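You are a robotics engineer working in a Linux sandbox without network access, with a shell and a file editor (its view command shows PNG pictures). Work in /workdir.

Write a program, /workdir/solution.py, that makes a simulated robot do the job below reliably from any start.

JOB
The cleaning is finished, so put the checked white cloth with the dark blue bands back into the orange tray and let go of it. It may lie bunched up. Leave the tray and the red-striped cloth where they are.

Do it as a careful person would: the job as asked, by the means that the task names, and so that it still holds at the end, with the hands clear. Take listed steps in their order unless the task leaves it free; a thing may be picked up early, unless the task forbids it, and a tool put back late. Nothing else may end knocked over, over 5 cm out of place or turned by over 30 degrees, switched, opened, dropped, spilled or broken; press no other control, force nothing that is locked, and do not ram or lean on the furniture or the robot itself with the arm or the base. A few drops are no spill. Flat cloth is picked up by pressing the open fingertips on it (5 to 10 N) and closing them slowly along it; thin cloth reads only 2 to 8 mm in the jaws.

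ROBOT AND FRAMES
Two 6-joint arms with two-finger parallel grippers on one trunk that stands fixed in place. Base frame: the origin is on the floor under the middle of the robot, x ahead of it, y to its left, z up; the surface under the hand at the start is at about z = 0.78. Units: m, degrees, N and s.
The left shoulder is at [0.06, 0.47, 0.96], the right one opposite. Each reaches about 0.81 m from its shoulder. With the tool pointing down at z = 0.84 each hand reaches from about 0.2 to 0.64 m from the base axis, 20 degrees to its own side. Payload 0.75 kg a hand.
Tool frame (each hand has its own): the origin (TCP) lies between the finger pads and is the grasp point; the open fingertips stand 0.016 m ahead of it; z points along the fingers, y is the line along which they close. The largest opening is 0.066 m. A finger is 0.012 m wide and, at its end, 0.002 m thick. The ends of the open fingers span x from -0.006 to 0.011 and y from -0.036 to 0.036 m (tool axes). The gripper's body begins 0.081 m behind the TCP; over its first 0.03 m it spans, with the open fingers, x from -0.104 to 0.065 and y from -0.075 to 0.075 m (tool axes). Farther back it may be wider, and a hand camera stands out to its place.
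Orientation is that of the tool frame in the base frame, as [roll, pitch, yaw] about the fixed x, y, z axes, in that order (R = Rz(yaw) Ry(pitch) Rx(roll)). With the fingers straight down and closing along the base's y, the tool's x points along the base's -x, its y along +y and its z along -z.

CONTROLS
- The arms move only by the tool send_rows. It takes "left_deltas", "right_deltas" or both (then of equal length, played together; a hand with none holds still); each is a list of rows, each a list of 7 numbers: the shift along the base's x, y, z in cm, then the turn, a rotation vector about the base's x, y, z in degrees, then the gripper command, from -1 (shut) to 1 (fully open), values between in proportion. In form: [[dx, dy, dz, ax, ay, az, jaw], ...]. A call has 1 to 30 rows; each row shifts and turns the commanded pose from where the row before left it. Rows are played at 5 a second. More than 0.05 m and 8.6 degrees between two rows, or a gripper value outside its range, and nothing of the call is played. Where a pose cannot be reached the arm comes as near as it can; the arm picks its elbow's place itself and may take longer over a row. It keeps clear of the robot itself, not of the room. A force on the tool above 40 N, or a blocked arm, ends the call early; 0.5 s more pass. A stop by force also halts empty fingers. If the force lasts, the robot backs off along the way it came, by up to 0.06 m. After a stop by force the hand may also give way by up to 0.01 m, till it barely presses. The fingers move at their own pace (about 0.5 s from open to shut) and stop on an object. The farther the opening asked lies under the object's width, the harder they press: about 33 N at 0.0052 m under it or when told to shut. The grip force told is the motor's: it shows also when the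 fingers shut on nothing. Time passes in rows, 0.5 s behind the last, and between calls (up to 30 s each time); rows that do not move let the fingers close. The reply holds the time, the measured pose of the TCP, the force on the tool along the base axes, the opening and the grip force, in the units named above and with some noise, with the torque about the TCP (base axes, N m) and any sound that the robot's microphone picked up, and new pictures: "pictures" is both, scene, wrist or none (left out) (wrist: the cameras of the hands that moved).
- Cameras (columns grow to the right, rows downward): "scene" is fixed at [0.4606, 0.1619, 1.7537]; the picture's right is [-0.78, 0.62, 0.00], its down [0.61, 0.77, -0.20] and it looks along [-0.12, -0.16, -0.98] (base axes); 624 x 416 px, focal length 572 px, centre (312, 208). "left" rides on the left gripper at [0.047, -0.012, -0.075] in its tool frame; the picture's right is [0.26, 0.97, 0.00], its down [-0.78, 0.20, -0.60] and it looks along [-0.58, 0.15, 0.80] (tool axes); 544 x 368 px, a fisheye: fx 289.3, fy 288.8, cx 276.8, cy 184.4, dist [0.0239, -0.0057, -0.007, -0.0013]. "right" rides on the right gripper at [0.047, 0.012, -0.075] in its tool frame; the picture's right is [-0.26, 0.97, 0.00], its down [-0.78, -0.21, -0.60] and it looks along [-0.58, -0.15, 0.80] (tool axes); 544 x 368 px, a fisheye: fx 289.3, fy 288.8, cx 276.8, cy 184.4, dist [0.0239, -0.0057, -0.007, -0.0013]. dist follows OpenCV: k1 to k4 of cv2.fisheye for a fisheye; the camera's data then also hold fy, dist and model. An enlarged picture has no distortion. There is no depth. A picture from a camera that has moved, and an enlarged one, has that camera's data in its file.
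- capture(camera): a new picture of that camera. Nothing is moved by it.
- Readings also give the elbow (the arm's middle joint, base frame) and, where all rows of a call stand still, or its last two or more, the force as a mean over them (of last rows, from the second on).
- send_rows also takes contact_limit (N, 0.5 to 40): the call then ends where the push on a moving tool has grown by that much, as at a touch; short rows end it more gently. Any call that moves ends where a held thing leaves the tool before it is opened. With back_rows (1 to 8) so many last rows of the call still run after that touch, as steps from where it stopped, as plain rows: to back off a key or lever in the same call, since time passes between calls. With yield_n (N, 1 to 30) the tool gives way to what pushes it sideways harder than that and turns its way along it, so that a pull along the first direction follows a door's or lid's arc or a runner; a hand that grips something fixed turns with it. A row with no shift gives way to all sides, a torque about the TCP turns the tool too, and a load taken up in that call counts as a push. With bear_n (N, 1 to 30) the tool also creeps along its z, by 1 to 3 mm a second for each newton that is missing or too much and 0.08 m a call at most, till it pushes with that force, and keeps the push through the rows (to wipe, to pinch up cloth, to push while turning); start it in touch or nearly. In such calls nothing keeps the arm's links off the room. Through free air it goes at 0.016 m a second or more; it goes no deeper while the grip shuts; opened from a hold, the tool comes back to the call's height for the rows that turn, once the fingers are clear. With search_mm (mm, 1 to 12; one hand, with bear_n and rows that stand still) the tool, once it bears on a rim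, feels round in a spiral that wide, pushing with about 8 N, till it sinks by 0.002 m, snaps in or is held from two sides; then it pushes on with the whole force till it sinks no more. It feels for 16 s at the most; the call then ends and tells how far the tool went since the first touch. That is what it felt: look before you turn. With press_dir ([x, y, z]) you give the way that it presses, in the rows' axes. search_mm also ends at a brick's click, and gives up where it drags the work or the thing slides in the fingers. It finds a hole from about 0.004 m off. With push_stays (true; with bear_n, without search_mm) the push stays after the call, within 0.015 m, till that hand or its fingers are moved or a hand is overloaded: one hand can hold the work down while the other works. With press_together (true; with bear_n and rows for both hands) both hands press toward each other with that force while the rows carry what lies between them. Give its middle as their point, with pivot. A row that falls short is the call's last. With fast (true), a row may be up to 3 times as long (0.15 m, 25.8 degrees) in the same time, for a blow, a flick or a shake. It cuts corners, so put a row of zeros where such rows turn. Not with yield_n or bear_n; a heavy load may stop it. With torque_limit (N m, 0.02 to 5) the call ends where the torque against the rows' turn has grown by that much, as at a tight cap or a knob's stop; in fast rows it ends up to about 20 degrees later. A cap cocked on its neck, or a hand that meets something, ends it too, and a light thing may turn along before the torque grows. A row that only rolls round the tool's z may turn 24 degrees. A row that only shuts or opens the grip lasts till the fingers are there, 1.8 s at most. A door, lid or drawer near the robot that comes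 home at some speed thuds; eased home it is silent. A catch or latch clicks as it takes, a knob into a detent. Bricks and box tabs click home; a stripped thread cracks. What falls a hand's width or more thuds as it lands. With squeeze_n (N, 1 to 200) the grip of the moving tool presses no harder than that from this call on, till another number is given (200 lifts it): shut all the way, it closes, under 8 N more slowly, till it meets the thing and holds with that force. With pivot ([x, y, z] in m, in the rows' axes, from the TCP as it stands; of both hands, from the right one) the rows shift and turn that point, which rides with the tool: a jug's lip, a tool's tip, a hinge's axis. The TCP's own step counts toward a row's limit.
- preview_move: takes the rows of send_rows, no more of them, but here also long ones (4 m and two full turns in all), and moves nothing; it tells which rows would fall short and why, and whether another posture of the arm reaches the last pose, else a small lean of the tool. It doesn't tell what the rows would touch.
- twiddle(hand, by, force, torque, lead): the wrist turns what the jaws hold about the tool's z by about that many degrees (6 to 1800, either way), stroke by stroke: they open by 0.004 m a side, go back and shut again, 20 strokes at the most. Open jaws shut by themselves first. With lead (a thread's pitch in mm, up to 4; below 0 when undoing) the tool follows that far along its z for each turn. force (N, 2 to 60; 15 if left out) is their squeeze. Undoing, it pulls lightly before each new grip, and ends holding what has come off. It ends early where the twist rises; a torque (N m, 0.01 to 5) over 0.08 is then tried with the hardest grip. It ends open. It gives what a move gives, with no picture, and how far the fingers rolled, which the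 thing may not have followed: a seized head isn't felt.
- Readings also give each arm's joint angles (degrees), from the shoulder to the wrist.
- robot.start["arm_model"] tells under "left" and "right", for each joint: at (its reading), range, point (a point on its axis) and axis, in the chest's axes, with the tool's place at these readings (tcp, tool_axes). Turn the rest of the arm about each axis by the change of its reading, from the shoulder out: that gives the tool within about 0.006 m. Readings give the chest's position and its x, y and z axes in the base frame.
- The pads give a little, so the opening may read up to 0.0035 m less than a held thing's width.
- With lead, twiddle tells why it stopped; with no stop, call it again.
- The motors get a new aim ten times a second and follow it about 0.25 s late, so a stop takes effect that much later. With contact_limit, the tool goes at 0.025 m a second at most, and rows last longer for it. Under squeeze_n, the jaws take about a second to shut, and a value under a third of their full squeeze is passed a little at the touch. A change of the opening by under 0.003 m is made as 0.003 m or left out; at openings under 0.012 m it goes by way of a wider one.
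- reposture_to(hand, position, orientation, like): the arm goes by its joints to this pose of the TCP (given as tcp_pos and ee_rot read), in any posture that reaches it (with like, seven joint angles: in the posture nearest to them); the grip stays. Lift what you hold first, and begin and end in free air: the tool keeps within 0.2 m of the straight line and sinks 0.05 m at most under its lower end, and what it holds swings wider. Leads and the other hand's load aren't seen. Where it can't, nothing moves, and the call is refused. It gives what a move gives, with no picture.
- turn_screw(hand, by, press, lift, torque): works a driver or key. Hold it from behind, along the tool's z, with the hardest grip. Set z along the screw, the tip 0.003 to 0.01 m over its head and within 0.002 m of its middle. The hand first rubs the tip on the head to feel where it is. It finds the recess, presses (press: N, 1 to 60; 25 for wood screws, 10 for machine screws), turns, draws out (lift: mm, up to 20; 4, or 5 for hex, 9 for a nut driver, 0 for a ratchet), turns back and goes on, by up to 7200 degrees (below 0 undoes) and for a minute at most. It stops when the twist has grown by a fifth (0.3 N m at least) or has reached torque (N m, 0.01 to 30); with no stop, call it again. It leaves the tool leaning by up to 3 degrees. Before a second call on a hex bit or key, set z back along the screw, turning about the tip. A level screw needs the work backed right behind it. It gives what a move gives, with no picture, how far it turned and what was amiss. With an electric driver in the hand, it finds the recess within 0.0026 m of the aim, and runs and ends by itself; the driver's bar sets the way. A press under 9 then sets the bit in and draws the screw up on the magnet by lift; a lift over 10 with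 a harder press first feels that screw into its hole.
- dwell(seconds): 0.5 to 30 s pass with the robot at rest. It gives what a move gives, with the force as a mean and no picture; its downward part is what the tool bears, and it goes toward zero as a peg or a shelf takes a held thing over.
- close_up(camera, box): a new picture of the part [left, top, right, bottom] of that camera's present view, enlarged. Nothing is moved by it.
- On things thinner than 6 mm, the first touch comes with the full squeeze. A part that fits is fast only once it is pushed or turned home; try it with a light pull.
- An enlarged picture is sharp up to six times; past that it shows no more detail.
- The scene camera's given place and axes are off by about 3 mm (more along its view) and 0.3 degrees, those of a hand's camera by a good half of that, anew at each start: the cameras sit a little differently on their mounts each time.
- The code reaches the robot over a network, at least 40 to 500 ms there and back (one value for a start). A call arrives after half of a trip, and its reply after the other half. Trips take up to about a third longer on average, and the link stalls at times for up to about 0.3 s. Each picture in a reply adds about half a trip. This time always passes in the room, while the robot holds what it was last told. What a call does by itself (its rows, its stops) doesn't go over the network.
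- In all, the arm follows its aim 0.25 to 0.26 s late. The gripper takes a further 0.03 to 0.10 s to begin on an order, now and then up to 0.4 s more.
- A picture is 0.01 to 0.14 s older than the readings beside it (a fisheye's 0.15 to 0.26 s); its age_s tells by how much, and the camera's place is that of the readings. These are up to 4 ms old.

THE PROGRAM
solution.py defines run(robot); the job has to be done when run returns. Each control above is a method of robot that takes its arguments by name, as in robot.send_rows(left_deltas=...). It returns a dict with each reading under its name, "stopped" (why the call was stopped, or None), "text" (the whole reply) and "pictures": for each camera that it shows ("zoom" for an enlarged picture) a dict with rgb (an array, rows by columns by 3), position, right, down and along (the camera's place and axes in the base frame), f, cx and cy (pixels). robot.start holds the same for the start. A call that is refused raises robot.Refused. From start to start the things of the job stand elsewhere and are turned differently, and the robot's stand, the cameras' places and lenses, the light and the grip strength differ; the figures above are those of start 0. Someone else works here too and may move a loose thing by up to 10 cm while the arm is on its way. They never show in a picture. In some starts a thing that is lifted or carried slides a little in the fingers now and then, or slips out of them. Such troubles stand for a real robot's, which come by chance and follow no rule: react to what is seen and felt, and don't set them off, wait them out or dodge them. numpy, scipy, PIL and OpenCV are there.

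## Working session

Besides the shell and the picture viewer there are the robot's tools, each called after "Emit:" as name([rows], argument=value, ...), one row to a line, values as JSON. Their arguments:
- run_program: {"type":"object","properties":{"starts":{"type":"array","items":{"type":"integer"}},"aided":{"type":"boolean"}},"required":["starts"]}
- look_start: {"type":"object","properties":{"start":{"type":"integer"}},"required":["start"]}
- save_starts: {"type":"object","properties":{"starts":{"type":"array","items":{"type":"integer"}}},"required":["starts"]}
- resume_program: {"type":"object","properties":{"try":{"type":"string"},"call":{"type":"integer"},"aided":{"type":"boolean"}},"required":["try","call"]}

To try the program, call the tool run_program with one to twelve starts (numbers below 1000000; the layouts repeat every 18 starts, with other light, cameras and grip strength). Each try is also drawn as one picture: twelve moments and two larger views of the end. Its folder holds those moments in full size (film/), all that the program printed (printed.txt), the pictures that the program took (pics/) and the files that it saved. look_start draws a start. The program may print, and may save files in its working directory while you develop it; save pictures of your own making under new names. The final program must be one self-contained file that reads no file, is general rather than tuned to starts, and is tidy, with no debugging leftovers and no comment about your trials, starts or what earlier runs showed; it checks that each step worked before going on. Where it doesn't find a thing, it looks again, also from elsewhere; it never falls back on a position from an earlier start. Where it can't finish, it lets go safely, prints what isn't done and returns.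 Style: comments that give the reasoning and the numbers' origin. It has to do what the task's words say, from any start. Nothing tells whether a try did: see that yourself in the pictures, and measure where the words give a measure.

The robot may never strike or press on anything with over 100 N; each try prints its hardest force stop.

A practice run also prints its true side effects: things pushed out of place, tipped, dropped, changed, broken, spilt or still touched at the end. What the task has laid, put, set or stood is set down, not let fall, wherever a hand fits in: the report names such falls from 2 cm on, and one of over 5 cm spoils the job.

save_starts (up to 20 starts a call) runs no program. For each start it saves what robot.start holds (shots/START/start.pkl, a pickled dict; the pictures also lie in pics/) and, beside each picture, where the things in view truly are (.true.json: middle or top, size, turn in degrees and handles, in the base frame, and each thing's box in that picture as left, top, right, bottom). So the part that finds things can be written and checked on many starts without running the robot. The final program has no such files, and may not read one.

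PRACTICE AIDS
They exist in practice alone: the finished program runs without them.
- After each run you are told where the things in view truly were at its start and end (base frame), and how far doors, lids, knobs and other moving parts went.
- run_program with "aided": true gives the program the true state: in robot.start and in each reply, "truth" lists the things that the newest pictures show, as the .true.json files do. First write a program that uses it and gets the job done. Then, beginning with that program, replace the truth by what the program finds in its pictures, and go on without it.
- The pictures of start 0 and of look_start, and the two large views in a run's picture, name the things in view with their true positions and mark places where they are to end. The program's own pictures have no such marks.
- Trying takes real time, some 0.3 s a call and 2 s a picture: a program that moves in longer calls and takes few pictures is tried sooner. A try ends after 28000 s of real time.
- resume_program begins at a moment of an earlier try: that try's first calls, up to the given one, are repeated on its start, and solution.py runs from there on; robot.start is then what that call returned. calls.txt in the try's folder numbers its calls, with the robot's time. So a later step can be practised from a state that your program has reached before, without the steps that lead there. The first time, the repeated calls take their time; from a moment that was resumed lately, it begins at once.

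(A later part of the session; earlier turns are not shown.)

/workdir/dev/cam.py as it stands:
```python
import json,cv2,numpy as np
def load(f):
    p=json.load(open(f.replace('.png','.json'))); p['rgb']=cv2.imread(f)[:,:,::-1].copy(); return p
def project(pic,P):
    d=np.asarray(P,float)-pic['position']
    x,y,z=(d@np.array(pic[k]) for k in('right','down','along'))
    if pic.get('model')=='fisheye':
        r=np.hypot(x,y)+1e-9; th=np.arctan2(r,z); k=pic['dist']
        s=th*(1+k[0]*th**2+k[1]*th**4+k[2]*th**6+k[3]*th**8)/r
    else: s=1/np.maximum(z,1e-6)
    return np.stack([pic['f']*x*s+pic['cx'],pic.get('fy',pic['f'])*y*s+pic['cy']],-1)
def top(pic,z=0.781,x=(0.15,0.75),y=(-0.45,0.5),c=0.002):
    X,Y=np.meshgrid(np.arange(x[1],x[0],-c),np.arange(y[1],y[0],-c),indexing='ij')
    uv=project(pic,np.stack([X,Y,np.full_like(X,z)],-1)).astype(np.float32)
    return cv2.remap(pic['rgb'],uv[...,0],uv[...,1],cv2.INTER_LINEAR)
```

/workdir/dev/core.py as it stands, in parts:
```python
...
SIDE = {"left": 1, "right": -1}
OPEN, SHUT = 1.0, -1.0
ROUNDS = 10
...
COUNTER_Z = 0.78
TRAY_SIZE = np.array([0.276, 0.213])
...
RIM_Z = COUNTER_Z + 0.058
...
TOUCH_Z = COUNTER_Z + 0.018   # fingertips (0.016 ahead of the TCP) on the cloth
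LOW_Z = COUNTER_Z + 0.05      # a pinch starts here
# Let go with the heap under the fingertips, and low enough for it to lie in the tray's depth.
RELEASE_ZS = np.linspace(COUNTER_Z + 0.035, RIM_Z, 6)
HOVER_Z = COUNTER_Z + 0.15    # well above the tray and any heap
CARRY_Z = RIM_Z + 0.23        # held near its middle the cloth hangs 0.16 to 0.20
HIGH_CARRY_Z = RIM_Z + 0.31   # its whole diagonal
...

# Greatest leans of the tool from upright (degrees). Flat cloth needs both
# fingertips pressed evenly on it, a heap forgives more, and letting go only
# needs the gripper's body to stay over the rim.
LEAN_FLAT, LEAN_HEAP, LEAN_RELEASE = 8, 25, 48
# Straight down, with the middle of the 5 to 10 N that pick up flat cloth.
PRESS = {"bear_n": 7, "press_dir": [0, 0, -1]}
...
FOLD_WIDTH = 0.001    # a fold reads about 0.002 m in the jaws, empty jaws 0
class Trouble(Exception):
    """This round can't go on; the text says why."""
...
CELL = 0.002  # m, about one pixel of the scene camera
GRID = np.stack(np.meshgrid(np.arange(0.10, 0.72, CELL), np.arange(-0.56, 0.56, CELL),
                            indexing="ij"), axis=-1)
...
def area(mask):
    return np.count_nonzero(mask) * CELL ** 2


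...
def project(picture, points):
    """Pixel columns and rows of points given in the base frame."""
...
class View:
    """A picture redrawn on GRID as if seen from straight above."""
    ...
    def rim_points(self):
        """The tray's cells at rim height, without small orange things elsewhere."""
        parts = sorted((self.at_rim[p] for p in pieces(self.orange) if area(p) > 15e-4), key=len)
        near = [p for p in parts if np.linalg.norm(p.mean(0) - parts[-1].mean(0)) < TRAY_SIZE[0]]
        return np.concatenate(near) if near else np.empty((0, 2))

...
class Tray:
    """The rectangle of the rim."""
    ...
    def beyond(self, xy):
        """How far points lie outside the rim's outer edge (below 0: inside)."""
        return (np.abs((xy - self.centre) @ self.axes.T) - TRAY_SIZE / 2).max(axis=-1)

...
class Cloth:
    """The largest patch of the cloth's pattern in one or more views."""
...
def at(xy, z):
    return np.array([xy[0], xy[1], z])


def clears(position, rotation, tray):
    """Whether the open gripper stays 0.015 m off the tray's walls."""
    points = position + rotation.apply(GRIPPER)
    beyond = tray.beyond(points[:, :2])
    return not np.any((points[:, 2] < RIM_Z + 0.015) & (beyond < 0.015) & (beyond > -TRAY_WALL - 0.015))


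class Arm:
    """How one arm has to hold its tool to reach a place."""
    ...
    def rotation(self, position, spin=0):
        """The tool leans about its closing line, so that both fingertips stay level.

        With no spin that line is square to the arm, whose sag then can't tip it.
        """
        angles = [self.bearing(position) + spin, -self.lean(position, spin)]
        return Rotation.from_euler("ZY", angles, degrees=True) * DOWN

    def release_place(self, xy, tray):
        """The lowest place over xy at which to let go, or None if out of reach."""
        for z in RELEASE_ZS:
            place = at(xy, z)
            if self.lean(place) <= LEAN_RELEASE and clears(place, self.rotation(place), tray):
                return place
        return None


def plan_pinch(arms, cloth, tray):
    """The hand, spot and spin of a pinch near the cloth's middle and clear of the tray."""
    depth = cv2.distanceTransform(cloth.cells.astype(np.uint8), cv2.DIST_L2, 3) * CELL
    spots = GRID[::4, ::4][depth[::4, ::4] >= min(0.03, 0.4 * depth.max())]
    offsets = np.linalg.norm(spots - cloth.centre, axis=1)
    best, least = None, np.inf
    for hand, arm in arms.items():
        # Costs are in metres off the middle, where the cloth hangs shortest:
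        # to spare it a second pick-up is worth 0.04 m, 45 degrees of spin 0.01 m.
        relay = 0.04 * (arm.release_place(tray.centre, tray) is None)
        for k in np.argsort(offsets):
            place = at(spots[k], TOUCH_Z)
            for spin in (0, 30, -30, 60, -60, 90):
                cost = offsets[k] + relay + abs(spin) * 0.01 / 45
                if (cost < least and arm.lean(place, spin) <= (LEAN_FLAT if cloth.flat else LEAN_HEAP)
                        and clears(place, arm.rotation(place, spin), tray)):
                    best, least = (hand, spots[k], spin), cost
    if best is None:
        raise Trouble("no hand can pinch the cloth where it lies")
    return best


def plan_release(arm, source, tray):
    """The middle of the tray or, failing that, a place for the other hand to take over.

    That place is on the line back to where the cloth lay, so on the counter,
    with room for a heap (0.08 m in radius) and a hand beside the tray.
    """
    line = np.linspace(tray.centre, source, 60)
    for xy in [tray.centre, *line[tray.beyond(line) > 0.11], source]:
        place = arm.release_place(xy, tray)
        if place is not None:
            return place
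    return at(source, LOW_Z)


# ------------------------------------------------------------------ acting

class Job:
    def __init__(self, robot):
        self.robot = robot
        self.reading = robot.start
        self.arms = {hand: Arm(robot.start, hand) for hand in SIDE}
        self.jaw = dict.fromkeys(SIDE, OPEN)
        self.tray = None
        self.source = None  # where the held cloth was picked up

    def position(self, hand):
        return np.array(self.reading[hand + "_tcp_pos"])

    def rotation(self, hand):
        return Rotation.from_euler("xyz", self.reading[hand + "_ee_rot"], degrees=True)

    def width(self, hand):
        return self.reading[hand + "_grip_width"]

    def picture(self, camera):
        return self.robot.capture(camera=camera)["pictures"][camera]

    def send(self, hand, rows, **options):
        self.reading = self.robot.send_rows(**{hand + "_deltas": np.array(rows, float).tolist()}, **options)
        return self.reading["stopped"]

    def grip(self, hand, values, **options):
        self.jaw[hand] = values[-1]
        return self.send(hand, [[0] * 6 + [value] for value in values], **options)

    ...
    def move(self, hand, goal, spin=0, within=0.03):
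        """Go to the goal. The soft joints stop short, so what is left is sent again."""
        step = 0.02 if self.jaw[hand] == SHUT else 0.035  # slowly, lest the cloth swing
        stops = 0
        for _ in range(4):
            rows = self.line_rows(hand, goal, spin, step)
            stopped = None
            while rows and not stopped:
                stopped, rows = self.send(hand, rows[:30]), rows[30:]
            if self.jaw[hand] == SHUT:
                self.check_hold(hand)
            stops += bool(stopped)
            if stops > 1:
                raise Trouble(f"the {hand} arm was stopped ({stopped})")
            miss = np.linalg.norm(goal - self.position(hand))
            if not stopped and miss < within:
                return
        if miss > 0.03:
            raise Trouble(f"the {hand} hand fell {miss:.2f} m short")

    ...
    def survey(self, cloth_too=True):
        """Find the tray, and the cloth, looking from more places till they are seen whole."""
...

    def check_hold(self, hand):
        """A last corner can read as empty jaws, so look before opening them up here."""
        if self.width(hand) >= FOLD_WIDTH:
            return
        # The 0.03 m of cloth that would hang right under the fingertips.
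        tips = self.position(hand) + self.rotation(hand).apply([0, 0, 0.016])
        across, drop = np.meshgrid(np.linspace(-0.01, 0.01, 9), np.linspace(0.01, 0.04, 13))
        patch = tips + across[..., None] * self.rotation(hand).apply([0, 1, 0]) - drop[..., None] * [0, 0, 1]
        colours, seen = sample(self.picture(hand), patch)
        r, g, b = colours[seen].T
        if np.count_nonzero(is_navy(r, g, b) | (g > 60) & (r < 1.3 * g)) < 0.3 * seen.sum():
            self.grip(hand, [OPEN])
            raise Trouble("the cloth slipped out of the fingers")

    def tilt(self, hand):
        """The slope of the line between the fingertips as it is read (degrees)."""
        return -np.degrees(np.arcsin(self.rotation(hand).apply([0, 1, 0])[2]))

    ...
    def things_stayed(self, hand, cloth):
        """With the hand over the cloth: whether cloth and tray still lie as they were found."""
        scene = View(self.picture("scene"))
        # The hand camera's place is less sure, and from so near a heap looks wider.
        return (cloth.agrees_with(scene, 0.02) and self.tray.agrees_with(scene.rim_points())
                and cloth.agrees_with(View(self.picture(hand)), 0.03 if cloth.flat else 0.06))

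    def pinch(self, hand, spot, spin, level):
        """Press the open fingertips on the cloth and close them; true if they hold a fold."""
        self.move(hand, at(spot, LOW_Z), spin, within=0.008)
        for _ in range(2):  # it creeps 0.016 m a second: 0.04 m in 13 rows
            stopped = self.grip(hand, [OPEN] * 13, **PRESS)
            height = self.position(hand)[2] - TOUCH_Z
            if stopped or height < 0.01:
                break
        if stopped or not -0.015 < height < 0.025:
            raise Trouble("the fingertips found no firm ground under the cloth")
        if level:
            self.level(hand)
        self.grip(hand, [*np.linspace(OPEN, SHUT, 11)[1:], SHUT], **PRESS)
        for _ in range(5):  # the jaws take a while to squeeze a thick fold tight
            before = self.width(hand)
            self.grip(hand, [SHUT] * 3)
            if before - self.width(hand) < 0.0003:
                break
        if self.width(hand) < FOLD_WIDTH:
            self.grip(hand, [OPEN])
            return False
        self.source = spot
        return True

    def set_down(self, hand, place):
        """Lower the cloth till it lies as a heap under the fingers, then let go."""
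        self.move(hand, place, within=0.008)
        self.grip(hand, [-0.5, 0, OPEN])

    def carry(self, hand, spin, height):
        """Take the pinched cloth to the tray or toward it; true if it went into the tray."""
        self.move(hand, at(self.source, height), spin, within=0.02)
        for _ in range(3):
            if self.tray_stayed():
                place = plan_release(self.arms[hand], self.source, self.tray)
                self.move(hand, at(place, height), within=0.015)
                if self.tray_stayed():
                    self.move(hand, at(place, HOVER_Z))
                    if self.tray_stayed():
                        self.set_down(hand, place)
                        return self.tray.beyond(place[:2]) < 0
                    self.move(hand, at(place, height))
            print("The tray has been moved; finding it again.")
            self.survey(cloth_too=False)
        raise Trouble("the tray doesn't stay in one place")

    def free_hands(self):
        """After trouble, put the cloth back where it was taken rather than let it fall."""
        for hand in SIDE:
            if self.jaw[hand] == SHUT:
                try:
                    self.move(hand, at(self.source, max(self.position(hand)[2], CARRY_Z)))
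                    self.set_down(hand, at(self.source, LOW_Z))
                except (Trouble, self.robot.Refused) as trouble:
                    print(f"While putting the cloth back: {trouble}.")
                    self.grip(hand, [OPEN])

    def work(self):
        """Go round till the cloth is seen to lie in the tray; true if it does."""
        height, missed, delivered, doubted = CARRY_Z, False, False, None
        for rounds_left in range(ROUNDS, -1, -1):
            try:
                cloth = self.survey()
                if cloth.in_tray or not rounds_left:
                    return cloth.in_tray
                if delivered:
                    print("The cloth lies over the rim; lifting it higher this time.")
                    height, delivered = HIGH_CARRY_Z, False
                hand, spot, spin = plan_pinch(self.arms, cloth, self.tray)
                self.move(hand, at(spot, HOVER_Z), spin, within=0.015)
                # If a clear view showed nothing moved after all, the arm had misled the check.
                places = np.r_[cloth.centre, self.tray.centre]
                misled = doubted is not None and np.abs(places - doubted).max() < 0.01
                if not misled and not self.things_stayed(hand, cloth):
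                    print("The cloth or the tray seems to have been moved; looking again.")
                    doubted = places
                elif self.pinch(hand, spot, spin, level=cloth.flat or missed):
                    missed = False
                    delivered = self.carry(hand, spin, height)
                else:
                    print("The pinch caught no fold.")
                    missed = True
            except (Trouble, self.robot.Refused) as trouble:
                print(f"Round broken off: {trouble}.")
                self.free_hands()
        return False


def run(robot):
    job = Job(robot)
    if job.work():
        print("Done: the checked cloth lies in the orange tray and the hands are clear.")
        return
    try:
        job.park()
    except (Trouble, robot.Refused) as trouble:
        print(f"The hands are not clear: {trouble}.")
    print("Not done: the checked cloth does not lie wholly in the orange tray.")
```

View /workdir/runs/009_start54/film.png

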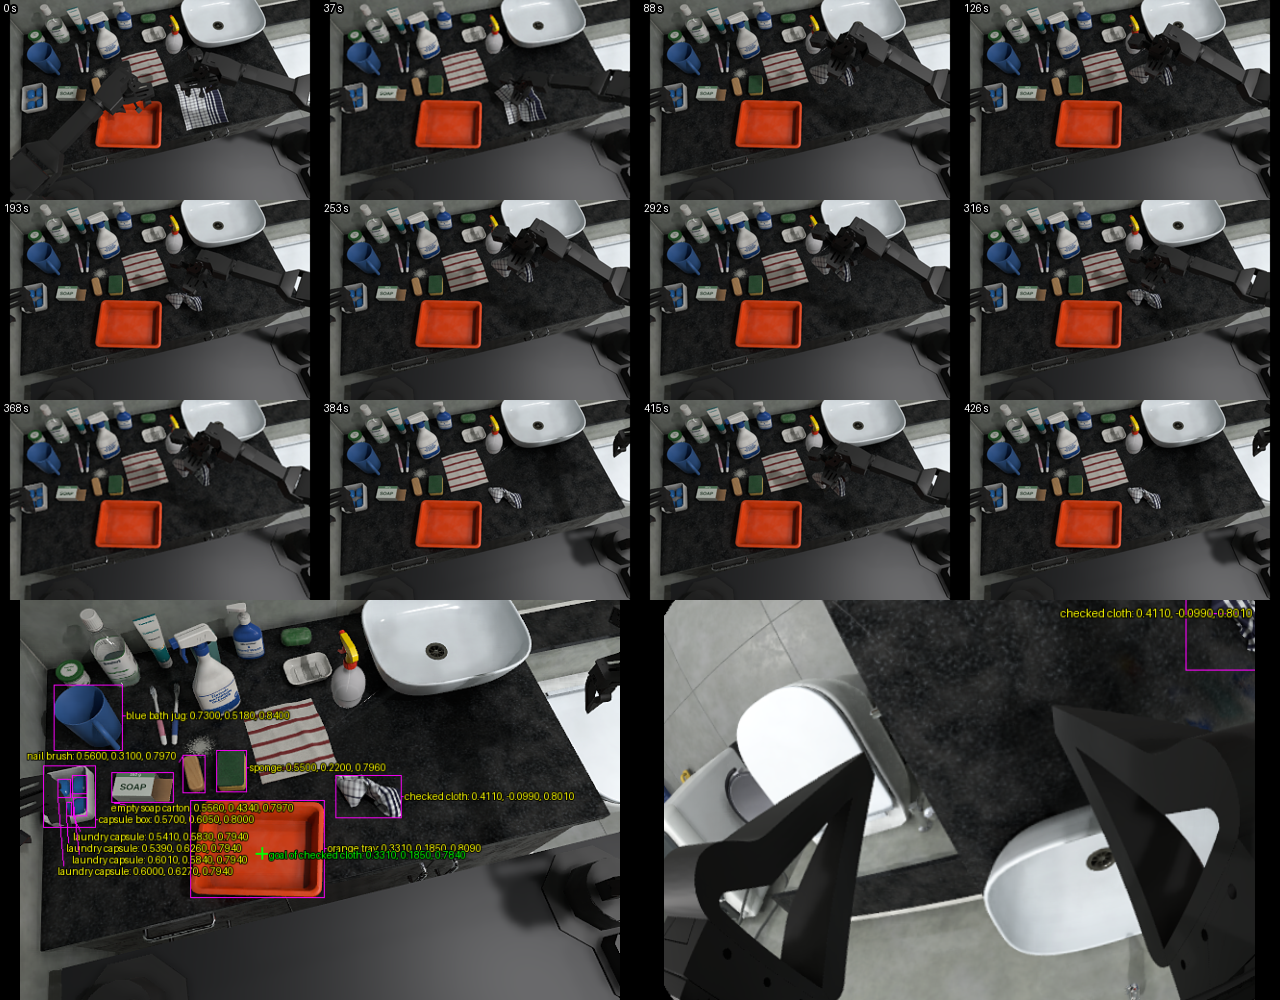

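```bash
cd /workdir && grep -h "grip<pinch" runs/009_start{60,71}/log.txt | grep " l n=11" | cut -c1-200; python - <<'E'
s=open('dev/core.py').read()
def rep(a,b,n=1):
    global s
    assert s.count(a)==n,(a,s.count(a))
    s=s.replace(a,b)
rep('np.linspace(COUNTER_Z + 0.035, RIM_Z, 6)','np.linspace(COUNTER_Z + 0.04, RIM_Z, 5)')
rep('''# Greatest leans of the tool from upright (degrees). Flat cloth needs both
# fingertips pressed evenly on it, a heap forgives more, and letting go only
# needs the gripper's body to stay over the rim.
LEAN_FLAT, LEAN_HEAP, LEAN_RELEASE = 8, 25, 48
''','''# Leans of the tool from upright (degrees). Flat cloth wants the fingertips
# square on it, a heap forgives more. Beyond the greatest lean of a pinch the
# hand camera nears the counter; letting go only needs it to stay over the rim.
EASY_LEAN_FLAT, EASY_LEAN_HEAP = 8, 25
MAX_LEAN_PINCH, MAX_LEAN_RELEASE = 35, 48
''')
rep('<= LEAN_RELEASE','<= MAX_LEAN_RELEASE')
a=s.index('def plan_pinch('); b=s.index('# ------------------------------------------------------------------ acting')
s=s[:a]+'''def plan_release(arm, source, tray):
    """The middle of the tray or, failing that, a place for the other hand to take over.

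    That place is on the line back to where the cloth lay, so on the counter,
    with room for a heap (0.08 m in radius) and a hand beside the tray.
    """
    line = np.linspace(tray.centre, source, 60)
    for xy in [tray.centre, *line[tray.beyond(line) > 0.11]]:
        place = arm.release_place(xy, tray)
        if place is not None:
            return place
    return at(source, LOW_Z)


def plan_pinch(arms, cloth, tray):
    """The hand, spot and spin of a pinch near the cloth's middle and clear of the tray.

    Costs count as metres off the middle, from which the cloth hangs shortest.
    A hand-over is worth 0.04 m, 45 degrees of spin or 2 of extra lean 0.01 m.
    """
    depth = cv2.distanceTransform(cloth.cells.astype(np.uint8), cv2.DIST_L2, 3) * CELL
    spots = GRID[::4, ::4][depth[::4, ::4] >= min(0.03, 0.4 * depth.max())]
    offsets = np.linalg.norm(spots - cloth.centre, axis=1)
    easy_lean = EASY_LEAN_FLAT if cloth.flat else EASY_LEAN_HEAP
    best, least = None, np.inf
    for hand, arm in arms.items():
        goal = plan_release(arm, cloth.centre, tray)[:2]
        if tray.beyond(goal) < 0:
            hand_over = 0
        elif np.linalg.norm(goal - cloth.centre) > 0.05 or cloth.flat:
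            hand_over = 0.04
        else:
            hand_over = 1  # the last choice: the heap would come down where it lies
        for k in np.argsort(offsets):
            place = at(spots[k], TOUCH_Z)
            for spin in (0, 30, -30, 60, -60, 90):
                lean = arm.lean(place, spin)
                cost = offsets[k] + hand_over + 0.01 * (abs(spin) / 45 + max(0, lean - easy_lean) / 2)
                if cost < least and lean <= MAX_LEAN_PINCH and clears(place, arm.rotation(place, spin), tray):
                    best, least = (hand, spots[k], spin), cost
            if offsets[k] > least:
                break
    if best is None:
        raise Trouble("no hand can pinch the cloth where it lies")
    return best


'''+s[b:]
open('dev/core.py','w').write(s)
E
cat > dev/t6.py <<'E'
import sys,glob,json,pickle,time; sys.path.insert(0,'dev')
from cam import load
from core import *
for d in sorted(glob.glob(sys.argv[1])):
    s=int(d.split('start')[1])%18
    st=pickle.load(open(f'shots/{s}/start.pkl','rb')); arms={h:Arm(st,h) for h in SIDE}
    fs=sorted(glob.glob(d+'/pics/*.png'))[3:]
    log=[l for l in open(d+'/log.txt') if l.split()[1].startswith('picture<')]
    for f,l in zip(fs,log):
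        if 'survey' not in l or 'scene' not in f: continue
        t0=time.time(); v=View(load(f)); tr=Tray(v.rim_points()); c=Cloth([v],tr)
        if not c.found: print(f,'no cloth'); continue
        if c.in_tray: continue
        h,spot,spin=plan_pinch(arms,c,tr); pl=plan_release(arms[h],spot,tr)
        print(f[5:],np.round(c.centre,3),round(area(c.cells)*1e4),c.flat,h,np.round(spot,3),spin,'lean',arms[h].lean(at(spot,TOUCH_Z),spin).round(),np.round(pl,3),'%.2f'%(time.time()-t0))
E
python dev/t6.py 'runs/009_start[56][04]';python dev/t6.py 'runs/009_start71'
```

```text
41 grip<pinch<work t=74 l n=11 p=[0.3751, -0.1113, 0.7996] r=[-179.7, 28.1, 118.4] F=[-3, 4, 11] w=0.0068 g=9.0 | cloth [0.377, -0.103, 0.795] top 0.83 | tray [0.359, 0.172] -87.0
39 grip<pinch<work t=84 l n=11 p=[0.3567, -0.0849, 0.7984] r=[-179.9, 19.0, 118.1] F=[-3, 4, 12] w=0.0073 g=6.5 | cloth [0.346, -0.071, 0.793] top 0.827 | tray [0.333, 0.193] 79.0
009_start54/pics/004_scene.png [ 0.376 -0.162] 468 True right [ 0.38 -0.16] 0 lean 0.0 [ 0.37  -0.085  0.82 ] 0.17
009_start54/pics/041_scene.png [ 0.387 -0.128] 96 False left [ 0.38 -0.12] 0 lean 31.0 [0.335 0.182 0.82 ] 0.08
009_start54/pics/065_scene.png [ 0.385 -0.101] 82 False left [ 0.372 -0.112] 0 lean 27.0 [0.334 0.182 0.82 ] 0.07
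009_start54/pics/087_scene.png [ 0.392 -0.09 ] 84 False left [ 0.388 -0.096] 30 lean 30.0 [0.335 0.182 0.82 ] 0.08
009_start54/pics/108_scene.png [ 0.396 -0.099] 84 False left [ 0.404 -0.104] 0 lean 30.0 [0.334 0.182 0.82 ] 0.08
009_start54/pics/128_scene.png [ 0.398 -0.094] 78 False left [ 0.404 -0.104] 0 lean 30.0 [0.334 0.182 0.82 ] 0.08
009_start54/pics/148_scene.png [ 0.405 -0.096] 78 False left [ 0.404 -0.112] 0 lean 32.0 [0.334 0.182 0.82 ] 0.09
009_start54/pics/168_scene.png [ 0.412 -0.101] 82 False left [ 0.404 -0.112] 0 lean 32.0 [0.334 0.182 0.82 ] 0.09
009_start54/pics/187_scene.png [ 0.413 -0.102] 84 False left [ 0.428 -0.096] 0 lean 32.0 [0.335 0.182 0.82 ] 0.09
009_start54/pics/207_scene.png [ 0.418 -0.108] 83 False left [ 0.428 -0.096] 0 lean 32.0 [0.335 0.182 0.82 ] 0.09
009_start54/pics/228_scene.png [ 0.418 -0.105] 66 False left [ 0.444 -0.096] 0 lean 35.0 [0.334 0.182 0.82 ] 0.08
009_start60/pics/004_scene.png [ 0.37  -0.161] 466 True right [ 0.372 -0.16 ] 0 lean 0.0 [ 0.369 -0.082  0.82 ] 0.17
009_start60/pics/042_scene.png [ 0.378 -0.108] 142 False left [ 0.372 -0.104] 0 lean 25.0 [0.359 0.169 0.82 ] 0.07
009_start64/pics/004_scene.png [ 0.371 -0.158] 476 True right [ 0.372 -0.16 ] 0 lean 0.0 [0.339 0.119 0.82 ] 0.17
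009_start71/pics/004_scene.png [ 0.372 -0.16 ] 463 True right [ 0.372 -0.16 ] 0 lean 0.0 [ 0.362 -0.071  0.82 ] 0.17
009_start71/pics/041_scene.png [ 0.355 -0.077] 159 False left [ 0.356 -0.08 ] 0 lean 16.0 [0.334 0.191 0.82 ] 0.07
```

```bash
cd /workdir && python - <<'E'
import sys,glob,json; sys.path.insert(0,'dev')
from cam import load
from core import *
out=[]
for d in sorted(glob.glob('shots/*'))+sorted(glob.glob('runs/00[689]*')):
    s=int(d.split('start')[-1].split('/')[-1]); p=load(d+'/pics/000_scene.png')
    T={t['name']:t for c in('scene','right','left') for t in json.load(open(f'shots/{s%18}/pics/000_{c}.true.json'))['things']}
    t=T.get('orange tray') or T['tray']; c=np.array(t.get('centre',t.get('top'))[:2]); a=np.radians(t['yaw']); ax=np.array([[np.cos(a),np.sin(a)],[-np.sin(a),np.cos(a)]])
    sq=np.array([[1,1],[1,-1],[-1,1],[-1,-1]])
    def marg(P):
        u,v=project(p,P); return int(min(u.min(),v.min(),624-u.max(),416-v.max()))
    cc=np.array(T['checked cloth']['centre'][:2])
    out.append((s,marg(np.c_[c+sq*TRAY_SIZE/2@ax,np.full(4,RIM_Z)]),marg(np.c_[cc+sq*[.12,.1],np.full(4,.78)])))
print(sorted(out,key=lambda x:x[1])[:10]); print(sorted(out,key=lambda x:x[2])[:10])
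E
```

```text
[(25, -14, 111), (17, -4, 89), (13, -2, 104), (30, 5, 120), (45, 9, 96), (32, 13, 88), (34, 18, 62), (14, 19, 53), (0, 20, 67), (42, 20, 45)]
[(33, 60, -18), (10, 76, -15), (3, 52, 27), (18, 40, 45), (42, 20, 45), (14, 19, 53), (67, 75, 57), (34, 18, 62), (0, 20, 67), (11, 116, 75)]
```

```bash
cd /workdir && python - <<'E'
s=open('dev/core.py').read()
def rep(a,b,n=1):
    global s
    assert s.count(a)==n,(a,s.count(a))
    s=s.replace(a,b)
rep('''# Let go with the heap under the fingertips, and low enough for it to lie in the tray's depth.
RELEASE_ZS = np.linspace(COUNTER_Z + 0.04, RIM_Z, 5)
''','''# It is let go as low as the hand fits in, with the cloth already standing as
# a heap. The heap stays about as high as the fingers were.
RELEASE_ZS = COUNTER_Z + np.arange(0.04, 0.086, 0.005)
''')
rep('''        self.source = None  # where the held cloth was picked up
''','''        self.holding = False
        self.source = None   # where the cloth was last picked up
        self.laid_at = None  # where it was let go since, if it was set down
''')
rep('''            if self.jaw[hand] == SHUT:
                self.check_hold(hand)
''','''            if self.holding and self.jaw[hand] == SHUT and self.width(hand) < FOLD_WIDTH:
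                raise Trouble("the cloth slipped out of the fingers")
''')
a=s.index('    def check_hold('); b=s.index('    def tilt(')
s=s[:a]+s[b:]
rep('''        self.source = spot
        return True
''','''        self.holding, self.source, self.laid_at = True, spot, None
        return True
''')
rep('''        self.move(hand, place, within=0.008)
        self.grip(hand, [-0.5, 0, OPEN])
''','''        self.move(hand, place, within=0.008)
        self.holding = False
        self.grip(hand, [-0.5, 0, OPEN])
''')
rep('''        """Take the pinched cloth to the tray or toward it; true if it went into the tray."""''','''        """Take the pinched cloth to the tray or toward it, watching that the tray stays."""''')
rep('''                        return self.tray.beyond(place[:2]) < 0
''','''                        self.laid_at = place
                        return
''')
rep('''        """After trouble, put the cloth back where it was taken rather than let it fall."""
        for hand in SIDE:
''','''        """After trouble, open a shut hand only low over the place where it took the cloth.

        A last corner can read as empty jaws, and would fall if let go up high.
        """
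        self.holding = False
        for hand in SIDE:
''')
a=s.index('    def work(self'); b=s.index('def run(robot)')
s=s[:a]+'''    def work(self):
        """Go round till the cloth is seen to lie in the tray; true if it does."""
        missed, lift_high, doubted, relayings = False, False, None, 0
        for rounds_left in range(ROUNDS, -1, -1):
            try:
                cloth = self.survey()
                laid = self.laid_at is not None and self.tray.beyond(self.laid_at[:2]) < 0
                # A cloth that fell in, or stands well over the rim because the far
                # hand couldn't get lower, is laid again by the nearer hand.
                settled = laid and self.laid_at[2] < RIM_Z + 0.005 or relayings == 2
                if cloth.in_tray and settled or not rounds_left:
                    return cloth.in_tray
                relayings += cloth.in_tray
                if laid and not cloth.in_tray:
                    print("The cloth isn't wholly in the tray; lifting it higher this time.")
                    lift_high = True
                hand, spot, spin = plan_pinch(self.arms, cloth, self.tray)
                self.move(hand, at(spot, HOVER_Z), spin, within=0.015)
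                # If a clear view showed nothing moved after all, the arm had misled the check.
                places = np.r_[cloth.centre, self.tray.centre]
                misled = doubted is not None and np.abs(places - doubted).max() < 0.01
                if not misled and not self.things_stayed(hand, cloth):
                    print("The cloth or the tray seems to have been moved; looking again.")
                    doubted = places
                    continue
                missed = not self.pinch(hand, spot, spin, level=cloth.flat or missed)
                if missed:
                    print("The pinch caught no fold.")
                    continue
                off_middle = np.linalg.norm(spot - cloth.centre) > 0.04
                self.carry(hand, spin, HIGH_CARRY_Z if lift_high or off_middle else CARRY_Z)
            except (Trouble, self.robot.Refused) as trouble:
                print(f"Round broken off: {trouble}.")
                self.free_hands()
        return False


'''+s[b:]
open('dev/core.py','w').write(s)
E
cat dev/core.py dev/wrap.py > solution.py; python -c "import solution"
```

```text
(no output)
```

Emit:
run_program(starts=[54,78,85,89,25,33], aided=true)

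```text
start 54: the program ran to its end; ended at 71 s after 38 calls; force stops 0; side effects: none; picture: runs/010_start54/film.png
truly, at the start (base frame, m): checked cloth middle [0.372, -0.162, 0.781], its own corners [[0.253, -0.057, 0.781], [0.248, -0.256, 0.781], [0.486, -0.262, 0.781], [0.491, -0.063, 0.781]], 100% lying open; tray top [0.331, 0.185, 0.784], turned 75.0 degrees; orange tray middle [0.331, 0.185, 0.809], turned 75.0 degrees; sponge middle [0.55, 0.22, 0.796]; nail brush middle [0.56, 0.31, 0.797], turned 5.0 degrees; yellow spray head middle [0.721, -0.112, 0.88], turned -170.0 degrees; red-striped cloth middle [0.615, 0.065, 0.781], its own corners [[0.504, 0.154, 0.782], [0.515, -0.039, 0.782], [0.725, -0.02, 0.781], [0.712, 0.17, 0.782]], 97% lying open; water sprayer middle [0.705, -0.115, 0.851], turned -170.0 degrees; red trigger middle [0.744, -0.108, 0.924], turned to -0.0 degrees (shut 0.0, open 20.0); bathroom cleaner trigger middle [0.743, 0.254, 1.005], turned to -0.0 degrees (shut 0.0, open 20.0); empty soap carton middle [0.556, 0.434, 0.797], turned -104.0 degrees
truly, at the end (base frame, m): checked cloth middle [0.347, 0.19, 0.804], its own corners [[0.382, 0.201, 0.785], [0.34, 0.133, 0.787], [0.376, 0.154, 0.785], [0.334, 0.225, 0.789]], 24% lying open; tray top [0.331, 0.185, 0.784], turned 75.0 degrees; laundry capsule middle [0.541, 0.583, 0.794], turned 4.0 degrees; empty soap carton middle [0.556, 0.434, 0.797], turned -104.0 degrees; laundry capsule middle [0.539, 0.626, 0.794], turned -2.0 degrees; capsule box middle [0.57, 0.605, 0.8], turned -90.0 degrees; laundry capsule middle [0.601, 0.584, 0.794], turned -4.0 degrees; nail brush middle [0.56, 0.31, 0.797], turned 5.0 degrees; laundry capsule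 middle [0.6, 0.627, 0.794], turned 3.0 degrees; orange tray middle [0.331, 0.185, 0.809], turned 75.0 degrees; sponge middle [0.55, 0.22, 0.796]; blue bath jug middle [0.73, 0.518, 0.84], turned -150.0 degrees
truly, parts that move: red trigger turns from 0 (shut) to 20 (open) degrees: -0 at the start, -0 to -0 on the way, -0 at the end; bathroom cleaner trigger turns from 0 (shut) to 20 (open) degrees: -0 at the start, -0 to -0 on the way, -0 at the end; left cupboard door turns from 0 (shut) to 100 (open) degrees: 0 at the start, 0 to 0 on the way, 0 at the end; top counter drawer slides from 0 (shut) to 420 (open) mm: 0 at the start, 0 to 0 on the way, 0 at the end
Done: the checked cloth lies in the orange tray and the hands are clear.

start 78: the program ran to its end; ended at 100 s after 54 calls; force stops 0; side effects: none; picture: runs/010_start78/film.png
truly, at the start (base frame, m): checked cloth middle [0.373, -0.162, 0.781], its own corners [[0.253, -0.057, 0.781], [0.248, -0.256, 0.781], [0.486, -0.262, 0.781], [0.491, -0.063, 0.781]], 100% lying open; tray top [0.359, 0.172, 0.784], turned -87.0 degrees; orange tray middle [0.359, 0.172, 0.809], turned -87.0 degrees; sponge middle [0.55, 0.22, 0.796]; nail brush middle [0.56, 0.31, 0.797], turned 5.0 degrees; red-striped cloth middle [0.615, 0.065, 0.781], its own corners [[0.504, 0.154, 0.782], [0.516, -0.039, 0.782], [0.725, -0.02, 0.781], [0.712, 0.17, 0.782]], 97% lying open; bathroom cleaner trigger middle [0.742, 0.254, 1.005], turned to -0.0 degrees (shut 0.0, open 20.0); empty soap carton middle [0.556, 0.434, 0.797], turned -104.0 degrees; bathroom cleaner middle [0.755, 0.22, 0.915], turned -70.0 degrees
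truly, at the end (base frame, m): checked cloth middle [0.354, 0.171, 0.804], its own corners [[0.357, 0.221, 0.786], [0.319, 0.155, 0.787], [0.37, 0.162, 0.787], [0.377, 0.182, 0.785]], 23% lying open; laundry capsule middle [0.541, 0.583, 0.794], turned 4.0 degrees; empty soap carton middle [0.556, 0.434, 0.797], turned -104.0 degrees; laundry capsule middle [0.539, 0.626, 0.794], turned -2.0 degrees; capsule box middle [0.57, 0.605, 0.8], turned -90.0 degrees; laundry capsule middle [0.601, 0.584, 0.794], turned -4.0 degrees; nail brush middle [0.56, 0.31, 0.797], turned 5.0 degrees; laundry capsule middle [0.6, 0.627, 0.794], turned 3.0 degrees; orange tray middle [0.359, 0.172, 0.809], turned -87.0 degrees; sponge middle [0.55, 0.22, 0.796]; blue bath jug middle [0.73, 0.518, 0.84], turned -150.0 degrees
truly, parts that move: bathroom cleaner trigger turns from 0 (shut) to 20 (open) degrees: -0 at the start, -0 to -0 on the way, -0 at the end; red trigger turns from 0 (shut) to 20 (open) degrees: -0 at the start, -0 to -0 on the way, -0 at the end; left cupboard door turns from 0 (shut) to 100 (open) degrees: 0 at the start, 0 to 0 on the way, 0 at the end; top counter drawer slides from 0 (shut) to 420 (open) mm: 0 at the start, 0 to 0 on the way, 0 at the end
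Done: the checked cloth lies in the orange tray and the hands are clear.

start 85: the program ran to its end; ended at 109 s after 53 calls; force stops 0; side effects: none; picture: runs/010_start85/film.png
truly, at the start (base frame, m): checked cloth middle [0.372, -0.112, 0.781], its own corners [[0.253, -0.007, 0.781], [0.248, -0.206, 0.781], [0.486, -0.212, 0.781], [0.491, -0.013, 0.781]], 100% lying open; tray top [0.328, 0.178, 0.784], turned 1.0 degrees; orange tray middle [0.328, 0.178, 0.809], turned 1.0 degrees; sponge middle [0.55, 0.27, 0.796]; nail brush middle [0.56, 0.36, 0.797], turned 5.0 degrees; yellow spray head middle [0.721, -0.062, 0.88], turned -170.0 degrees; red-striped cloth middle [0.615, 0.115, 0.781], its own corners [[0.504, 0.204, 0.782], [0.516, 0.011, 0.782], [0.725, 0.03, 0.781], [0.712, 0.22, 0.782]], 97% lying open; bathroom cleaner trigger middle [0.743, 0.304, 1.005], turned to -0.0 degrees (shut 0.0, open 20.0); water sprayer middle [0.705, -0.065, 0.851], turned -170.0 degrees; red trigger middle [0.744, -0.058, 0.924], turned to -0.0 degrees (shut 0.0, open 20.0); empty soap carton middle [0.556, 0.484, 0.797], turned -104.0 degrees; bathroom cleaner middle [0.755, 0.27, 0.915], turned -70.0 degrees
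truly, at the end (base frame, m): checked cloth middle [0.32, 0.172, 0.802], its own corners [[0.326, 0.14, 0.785], [0.303, 0.135, 0.788], [0.317, 0.127, 0.789], [0.324, 0.216, 0.793]], 28% lying open; tray top [0.328, 0.178, 0.784], turned 1.0 degrees; empty soap carton middle [0.556, 0.484, 0.797], turned -104.0 degrees; laundry capsule middle [0.541, 0.633, 0.794], turned 4.0 degrees; nail brush middle [0.56, 0.36, 0.797], turned 5.0 degrees; laundry capsule middle [0.539, 0.676, 0.794], turned -2.0 degrees; capsule box middle [0.57, 0.655, 0.8], turned -90.0 degrees; laundry capsule middle [0.601, 0.634, 0.794], turned -4.0 degrees; sponge middle [0.55, 0.27, 0.796]; laundry capsule middle [0.6, 0.677, 0.794], turned 3.0 degrees; orange tray middle [0.328, 0.178, 0.809], turned 1.0 degrees; bathroom cleaner trigger middle [0.743, 0.304, 1.005], turned to -0.0 degrees (shut 0.0, open 20.0)
truly, parts that move: bathroom cleaner trigger turns from 0 (shut) to 20 (open) degrees: -0 at the start, -0 to -0 on the way, -0 at the end; red trigger turns from 0 (shut) to 20 (open) degrees: -0 at the start, -0 to -0 on the way, -0 at the end; top counter drawer slides from 0 (shut) to 420 (open) mm: 0 at the start, 0 to 0 on the way, 0 at the end
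Done: the checked cloth lies in the orange tray and the hands are clear.

start 89: the program ran to its end; ended at 152 s after 78 calls; force stops 0; side effects: none; picture: runs/010_start89/film.png
truly, at the start (base frame, m): checked cloth middle [0.372, -0.162, 0.781], its own corners [[0.253, -0.057, 0.781], [0.248, -0.256, 0.781], [0.486, -0.262, 0.781], [0.491, -0.063, 0.781]], 100% lying open; tray top [0.333, 0.193, 0.784], turned 78.0 degrees; orange tray middle [0.333, 0.193, 0.809], turned 78.0 degrees; sponge middle [0.55, 0.22, 0.796]; nail brush middle [0.56, 0.31, 0.797], turned 5.0 degrees; red-striped cloth middle [0.615, 0.065, 0.781], its own corners [[0.504, 0.154, 0.782], [0.515, -0.039, 0.782], [0.725, -0.02, 0.781], [0.712, 0.17, 0.782]], 97% lying open; bathroom cleaner trigger middle [0.743, 0.254, 1.005], turned to -0.0 degrees (shut 0.0, open 20.0); empty soap carton middle [0.556, 0.434, 0.797], turned -104.0 degrees; yellow spray head middle [0.721, -0.112, 0.88], turned -170.0 degrees; water sprayer middle [0.705, -0.115, 0.851], turned -170.0 degrees; bathroom cleaner middle [0.755, 0.22, 0.915], turned -70.0 degrees; red trigger middle [0.744, -0.108, 0.924], turned to -0.0 degrees (shut 0.0, open 20.0)
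truly, at the end (base frame, m): checked cloth middle [0.323, 0.186, 0.801], its own corners [[0.378, 0.247, 0.785], [0.271, 0.16, 0.786], [0.352, 0.203, 0.791], [0.346, 0.176, 0.785]], 27% lying open; tray top [0.333, 0.193, 0.784], turned 78.0 degrees; empty soap carton middle [0.556, 0.434, 0.797], turned -104.0 degrees; laundry capsule middle [0.539, 0.626, 0.794], turned -2.0 degrees; capsule box middle [0.57, 0.605, 0.8], turned -90.0 degrees; nail brush middle [0.56, 0.31, 0.797], turned 5.0 degrees; laundry capsule middle [0.6, 0.627, 0.794], turned 3.0 degrees; orange tray middle [0.333, 0.193, 0.809], turned 78.0 degrees; sponge middle [0.55, 0.22, 0.796]; blue bath jug middle [0.73, 0.518, 0.84], turned -150.0 degrees
truly, parts that move: bathroom cleaner trigger turns from 0 (shut) to 20 (open) degrees: -0 at the start, -0 to -0 on the way, -0 at the end; red trigger turns from 0 (shut) to 20 (open) degrees: -0 at the start, -0 to -0 on the way, -0 at the end; left cupboard door turns from 0 (shut) to 100 (open) degrees: 0 at the start, 0 to 0 on the way, 0 at the end
The pinch caught no fold.
Done: the checked cloth lies in the orange tray and the hands are clear.

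start 25: the program ran to its end; ended at 61 s after 33 calls; force stops 0; side effects: none; picture: runs/010_start25/film.png
truly, at the start (base frame, m): checked cloth middle [0.422, -0.162, 0.781], its own corners [[0.303, -0.057, 0.781], [0.298, -0.256, 0.781], [0.536, -0.262, 0.781], [0.541, -0.063, 0.781]], 100% lying open; tray top [0.384, 0.118, 0.784], turned -83.0 degrees; orange tray middle [0.384, 0.118, 0.809], turned -83.0 degrees; sponge middle [0.6, 0.22, 0.796]; nail brush middle [0.61, 0.31, 0.797], turned 5.0 degrees; red-striped cloth middle [0.665, 0.065, 0.781], its own corners [[0.554, 0.154, 0.782], [0.565, -0.039, 0.782], [0.775, -0.02, 0.781], [0.762, 0.17, 0.782]], 97% lying open; yellow spray head middle [0.771, -0.112, 0.88], turned -170.0 degrees
truly, at the end (base frame, m): checked cloth middle [0.392, 0.122, 0.806], its own corners [[0.402, 0.125, 0.786], [0.384, 0.064, 0.787], [0.408, 0.117, 0.791], [0.392, 0.168, 0.79]], 24% lying open; tray top [0.384, 0.118, 0.784], turned -83.0 degrees; empty soap carton middle [0.606, 0.434, 0.797], turned -104.0 degrees; laundry capsule middle [0.589, 0.626, 0.794], turned -2.0 degrees; capsule box middle [0.62, 0.605, 0.8], turned -90.0 degrees; nail brush middle [0.61, 0.31, 0.797], turned 5.0 degrees; laundry capsule middle [0.65, 0.627, 0.794], turned 3.0 degrees
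truly, parts that move: red trigger turns from 0 (shut) to 20 (open) degrees: -0 at the start, -0 to -0 on the way, -0 at the end; left cupboard door turns from 0 (shut) to 100 (open) degrees: 0 at the start, 0 to 0 on the way, 0 at the end; bathroom cleaner trigger turns from 0 (shut) to 20 (open) degrees: -0 at the start, -0 to -0 on the way, -0 at the end; top counter drawer slides from 0 (shut) to 420 (open) mm: 0 at the start, 0 to 0 on the way, 0 at the end
Done: the checked cloth lies in the orange tray and the hands are clear.

start 33: the program ran to its end; ended at 111 s after 54 calls; force stops 0; side effects: none; picture: runs/010_start33/film.png
truly, at the start (base frame, m): checked cloth middle [0.373, -0.162, 0.781], its own corners [[0.253, -0.057, 0.781], [0.248, -0.256, 0.781], [0.486, -0.262, 0.781], [0.491, -0.063, 0.781]], 100% lying open; tray top [0.361, 0.251, 0.784], turned -90.0 degrees; orange tray middle [0.361, 0.251, 0.809], turned -90.0 degrees; sponge middle [0.55, 0.22, 0.796]; nail brush middle [0.56, 0.31, 0.797], turned 5.0 degrees; bathroom cleaner trigger middle [0.742, 0.254, 1.005], turned to -0.0 degrees (shut 0.0, open 20.0); empty soap carton middle [0.556, 0.434, 0.797], turned -104.0 degrees; bathroom cleaner middle [0.755, 0.22, 0.915], turned -70.0 degrees; red-striped cloth middle [0.615, 0.065, 0.781], its own corners [[0.504, 0.154, 0.782], [0.516, -0.039, 0.782], [0.725, -0.02, 0.781], [0.712, 0.17, 0.782]], 97% lying open; toothbrush middle [0.76, 0.34, 0.788], turned -8.0 degrees; laundry capsule middle [0.541, 0.583, 0.794], turned 4.0 degrees; toothbrush middle [0.765, 0.385, 0.788], turned 5.0 degrees; top counter drawer middle [0.454, 0.415, 0.63], slid to 0.0 (shut 0.0, open 0.42); capsule box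 middle [0.57, 0.605, 0.8], turned -90.0 degrees; laundry capsule middle [0.539, 0.626, 0.794], turned -2.0 degrees; blue bath jug middle [0.73, 0.518, 0.84], turned -150.0 degrees
truly, at the end (base frame, m): checked cloth middle [0.354, 0.247, 0.801], its own corners [[0.36, 0.257, 0.788], [0.376, 0.2, 0.788], [0.391, 0.226, 0.786], [0.328, 0.29, 0.788]], 22% lying open; empty soap carton middle [0.556, 0.434, 0.797], turned -104.0 degrees; orange tray middle [0.361, 0.251, 0.809], turned -90.0 degrees; nail brush middle [0.56, 0.31, 0.797], turned 5.0 degrees; sponge middle [0.55, 0.22, 0.796]
truly, parts that move: bathroom cleaner trigger turns from 0 (shut) to 20 (open) degrees: -0 at the start, -0 to -0 on the way, -0 at the end; top counter drawer slides from 0 (shut) to 420 (open) mm: 0 at the start, 0 to 0 on the way, 0 at the end; red trigger turns from 0 (shut) to 20 (open) degrees: -0 at the start, -0 to -0 on the way, -0 at the end; left cupboard door turns from 0 (shut) to 100 (open) degrees: 0 at the start, 0 to 0 on the way, 0 at the end; middle counter drawer slides from 0 (shut) to 420 (open) mm: 0 at the start, 0 to 0 on the way, 0 at the end
Done: the checked cloth lies in the orange tray and the hands are clear.
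```

```bash
cd /workdir && sed -n '27,80p' runs/010_start89/log.txt | grep -v "picture\|rock<" | cut -c1-190; for d in runs/010*; do echo -n "$d "; grep -h "grip<set_down" $d/log.txt | grep -o " [lr] n=3 p=\[[^]]*\]" | tr '\n' ' '; tail -1 $d/log.txt | grep -o "cloth .* top [0-9.]*"; done;  python dev/t6.py 'runs/010_start89'
```

```text
28 move<work<run t=51 r n=12 p=[0.3512, -0.1634, 0.9389] r=[180.0, 1.0, -134.1] F=[-11, -14, -1] w=0.0659 g=0.1 | cloth [0.366, -0.161, 0.781] top 0.788 | tray [0.333, 0.193] 78.0
31 move<pinch<work t=53 r n=5 p=[0.3586, -0.1564, 0.8335] r=[179.8, 0.6, -133.6] F=[2, 1, 7] w=0.0659 g=0.0 | cloth [0.366, -0.161, 0.781] top 0.788 | tray [0.333, 0.193] 78.0
32 grip<pinch<work t=57 r n=13 p=[0.36, -0.1553, 0.7973] r=[179.9, 1.1, -133.7] F=[0, 1, 14] w=0.0659 g=0.1 | cloth [0.367, -0.161, 0.781] top 0.788 | tray [0.333, 0.193] 78.0
44 grip<pinch<work t=84 r n=11 p=[0.3603, -0.1546, 0.7956] r=[-176.2, 1.5, -133.4] F=[0, 0, 12] w=0.0052 g=4.3 | cloth [0.366, -0.165, 0.787] top 0.813 | tray [0.333, 0.193] 78.0
45 grip<pinch<work t=85 r n=3 p=[0.3603, -0.1546, 0.7956] r=[-176.2, 1.5, -133.4] F=[-1, 0, 12] w=0.0052 g=4.3 | cloth [0.366, -0.165, 0.787] top 0.813 | tray [0.333, 0.193] 78.0
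46 move<carry<work t=89 r n=15 p=[0.3558, -0.1608, 1.0463] r=[-179.7, -2.9, -133.7] F=[-3, -3, -10] w=0.0019 g=33.0 | cloth [0.351, -0.17, 0.98] top 1.051 | tray [0.333, 0.193] 78.0
47 move<carry<work t=90 r n=3 p=[0.3568, -0.1592, 1.0659] r=[-179.9, -0.6, -133.7] F=[-1, -1, -10] w=0.0019 g=33.1 | cloth [0.353, -0.167, 0.999] top 1.07 | tray [0.333, 0.193] 78.0
49 move<carry<work t=95 r n=19 p=[0.3309, 0.1876, 1.0802] r=[179.6, 66.1, -112.4] F=[-1, -3, 4] w=0.0019 g=32.9 | cloth [0.359, 0.192, 1.017] top 1.089 | tray [0.333, 0.193] 78.0
51 move<carry<work t=98 r n=9 p=[0.3272, 0.1878, 0.9271] r=[-179.7, 49.7, -112.0] F=[-7, -19, 0] w=0.0019 g=32.4 | cloth [0.35, 0.183, 0.86] top 0.934 | tray [0.333, 0.193] 78.0
53 move<set_down<carry t=100 r n=6 p=[0.3278, 0.1909, 0.8424] r=[179.9, 46.1, -112.4] F=[-10, -27, 4] w=0.0019 g=33.1 | cloth [0.351, 0.186, 0.806] top 0.85 | tray [0.333, 0.193] 78.0
54 grip<set_down<carry t=102 r n=3 p=[0.3275, 0.1919, 0.8427] r=[179.5, 46.2, -112.7] F=[-8, -17, 4] w=0.0659 g=0.0 | cloth [0.359, 0.181, 0.808] top 0.853 | tray [0.333, 0.193] 78.0
58 move<work<run t=114 l n=12 p=[0.3425, 0.1788, 0.9308] r=[179.5, -0.2, 164.4] F=[-10, 12, -1] w=0.0659 g=0.1 | cloth [0.352, 0.183, 0.807] top 0.855 | tray [0.333, 0.193] 78.0
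61 move<pinch<work t=116 l n=4 p=[0.3515, 0.17, 0.835] r=[-179.7, 0.9, 164.4] F=[2, -4, 7] w=0.0659 g=0.0 | cloth [0.352, 0.182, 0.804] top 0.843 | tray [0.333, 0.193] 78.0
62 move<pinch<work t=117 l n=2 p=[0.3474, 0.1768, 0.8285] r=[-179.8, 0.1, 164.3] F=[1, -3, 5] w=0.0659 g=0.1 | cloth [0.35, 0.184, 0.803] top 0.843 | tray [0.333, 0.193] 78.0
63 grip<pinch<work t=120 l n=13 p=[0.3499, 0.1754, 0.8025] r=[-179.6, 0.8, 164.2] F=[0, -2, 14] w=0.0659 g=0.0 | cloth [0.353, 0.183, 0.796] top 0.824 | tray [0.333, 0.193] 78.0
64 grip<pinch<work t=130 l n=11 p=[0.3514, 0.1767, 0.8036] r=[-179.8, 1.0, 164.5] F=[1, 0, 12] w=0.0081 g=17.1 | cloth [0.347, 0.17, 0.797] top 0.83 | tray [0.333, 0.193] 78.0
65 grip<pinch<work t=131 l n=3 p=[0.3513, 0.1766, 0.8036] r=[-179.8, 1.0, 164.5] F=[0, 0, 12] w=0.0081 g=17.0 | cloth [0.347, 0.17, 0.797] top 0.83 | tray [0.333, 0.193] 78.0
66 move<carry<work t=135 l n=15 p=[0.3471, 0.1769, 1.045] r=[178.4, -3.1, 164.2] F=[-1, 1, -10] w=0.0052 g=6.9 | cloth [0.345, 0.175, 1.025] top 1.072 | tray [0.333, 0.193] 78.0
67 move<carry<work t=136 l n=3 p=[0.3489, 0.1748, 1.0661] r=[180.0, -0.3, 164.6] F=[2, -1, -6] w=0.0052 g=7.0 | cloth [0.347, 0.172, 1.046] top 1.092 | tray [0.333, 0.193] 78.0
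69 move<carry<work t=138 l n=5 p=[0.3301, 0.1888, 1.0744] r=[-178.5, 0.6, 134.1] F=[14, -15, 10] w=0.0052 g=7.7 | cloth [0.33, 0.189, 1.054] top 1.101 | tray [0.333, 0.193] 78.0
71 move<carry<work t=141 l n=9 p=[0.3278, 0.1951, 0.9448] r=[-179.6, 2.0, 133.8] F=[3, -2, 8] w=0.0052 g=7.4 | cloth [0.327, 0.193, 0.925] top 0.972 | tray [0.333, 0.193] 78.0
73 move<set_down<carry t=144 l n=8 p=[0.3281, 0.192, 0.8202] r=[179.7, -0.4, 134.3] F=[1, 0, 6] w=0.0052 g=6.8 | cloth [0.327, 0.187, 0.806] top 0.847 | tray [0.333, 0.193] 78.0
74 grip<set_down<carry t=146 l n=3 p=[0.3282, 0.1921, 0.8187] r=[179.7, -0.2, 134.3] F=[-2, 2, 4] w=0.0659 g=0.1 | cloth [0.324, 0.185, 0.802] top 0.839 | tray [0.333, 0.193] 78.0
runs/010_start25  r n=3 p=[0.3877, 0.1163, 0.8361] cloth [0.392, 0.122, 0.806] top 0.859
runs/010_start33  r n=3 p=[0.3724, -0.0004, 0.8189]  l n=3 p=[0.3622, 0.2503, 0.8182] cloth [0.354, 0.247, 0.801] top 0.837
runs/010_start54  r n=3 p=[0.334, 0.1834, 0.8399] cloth [0.347, 0.19, 0.804] top 0.849
runs/010_start78  r n=3 p=[0.3594, 0.171, 0.8565]  l n=3 p=[0.3586, 0.1712, 0.8204] cloth [0.354, 0.171, 0.804] top 0.856
runs/010_start85  r n=3 p=[0.3336, 0.1744, 0.8464]  l n=3 p=[0.3338, 0.1736, 0.8183] cloth [0.32, 0.172, 0.802] top 0.842
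runs/010_start89  r n=3 p=[0.3275, 0.1919, 0.8427]  l n=3 p=[0.3282, 0.1921, 0.8187] cloth [0.323, 0.186, 0.801] top 0.838
010_start89/pics/004_scene.png [ 0.366 -0.163] 488 True right [ 0.364 -0.16 ] 0 lean 0.0 [0.33  0.19  0.845] 0.17
010_start89/pics/034_scene.png [ 0.36  -0.164] 481 True right [ 0.356 -0.16 ] 0 lean 0.0 [0.33  0.191 0.845] 0.17
```

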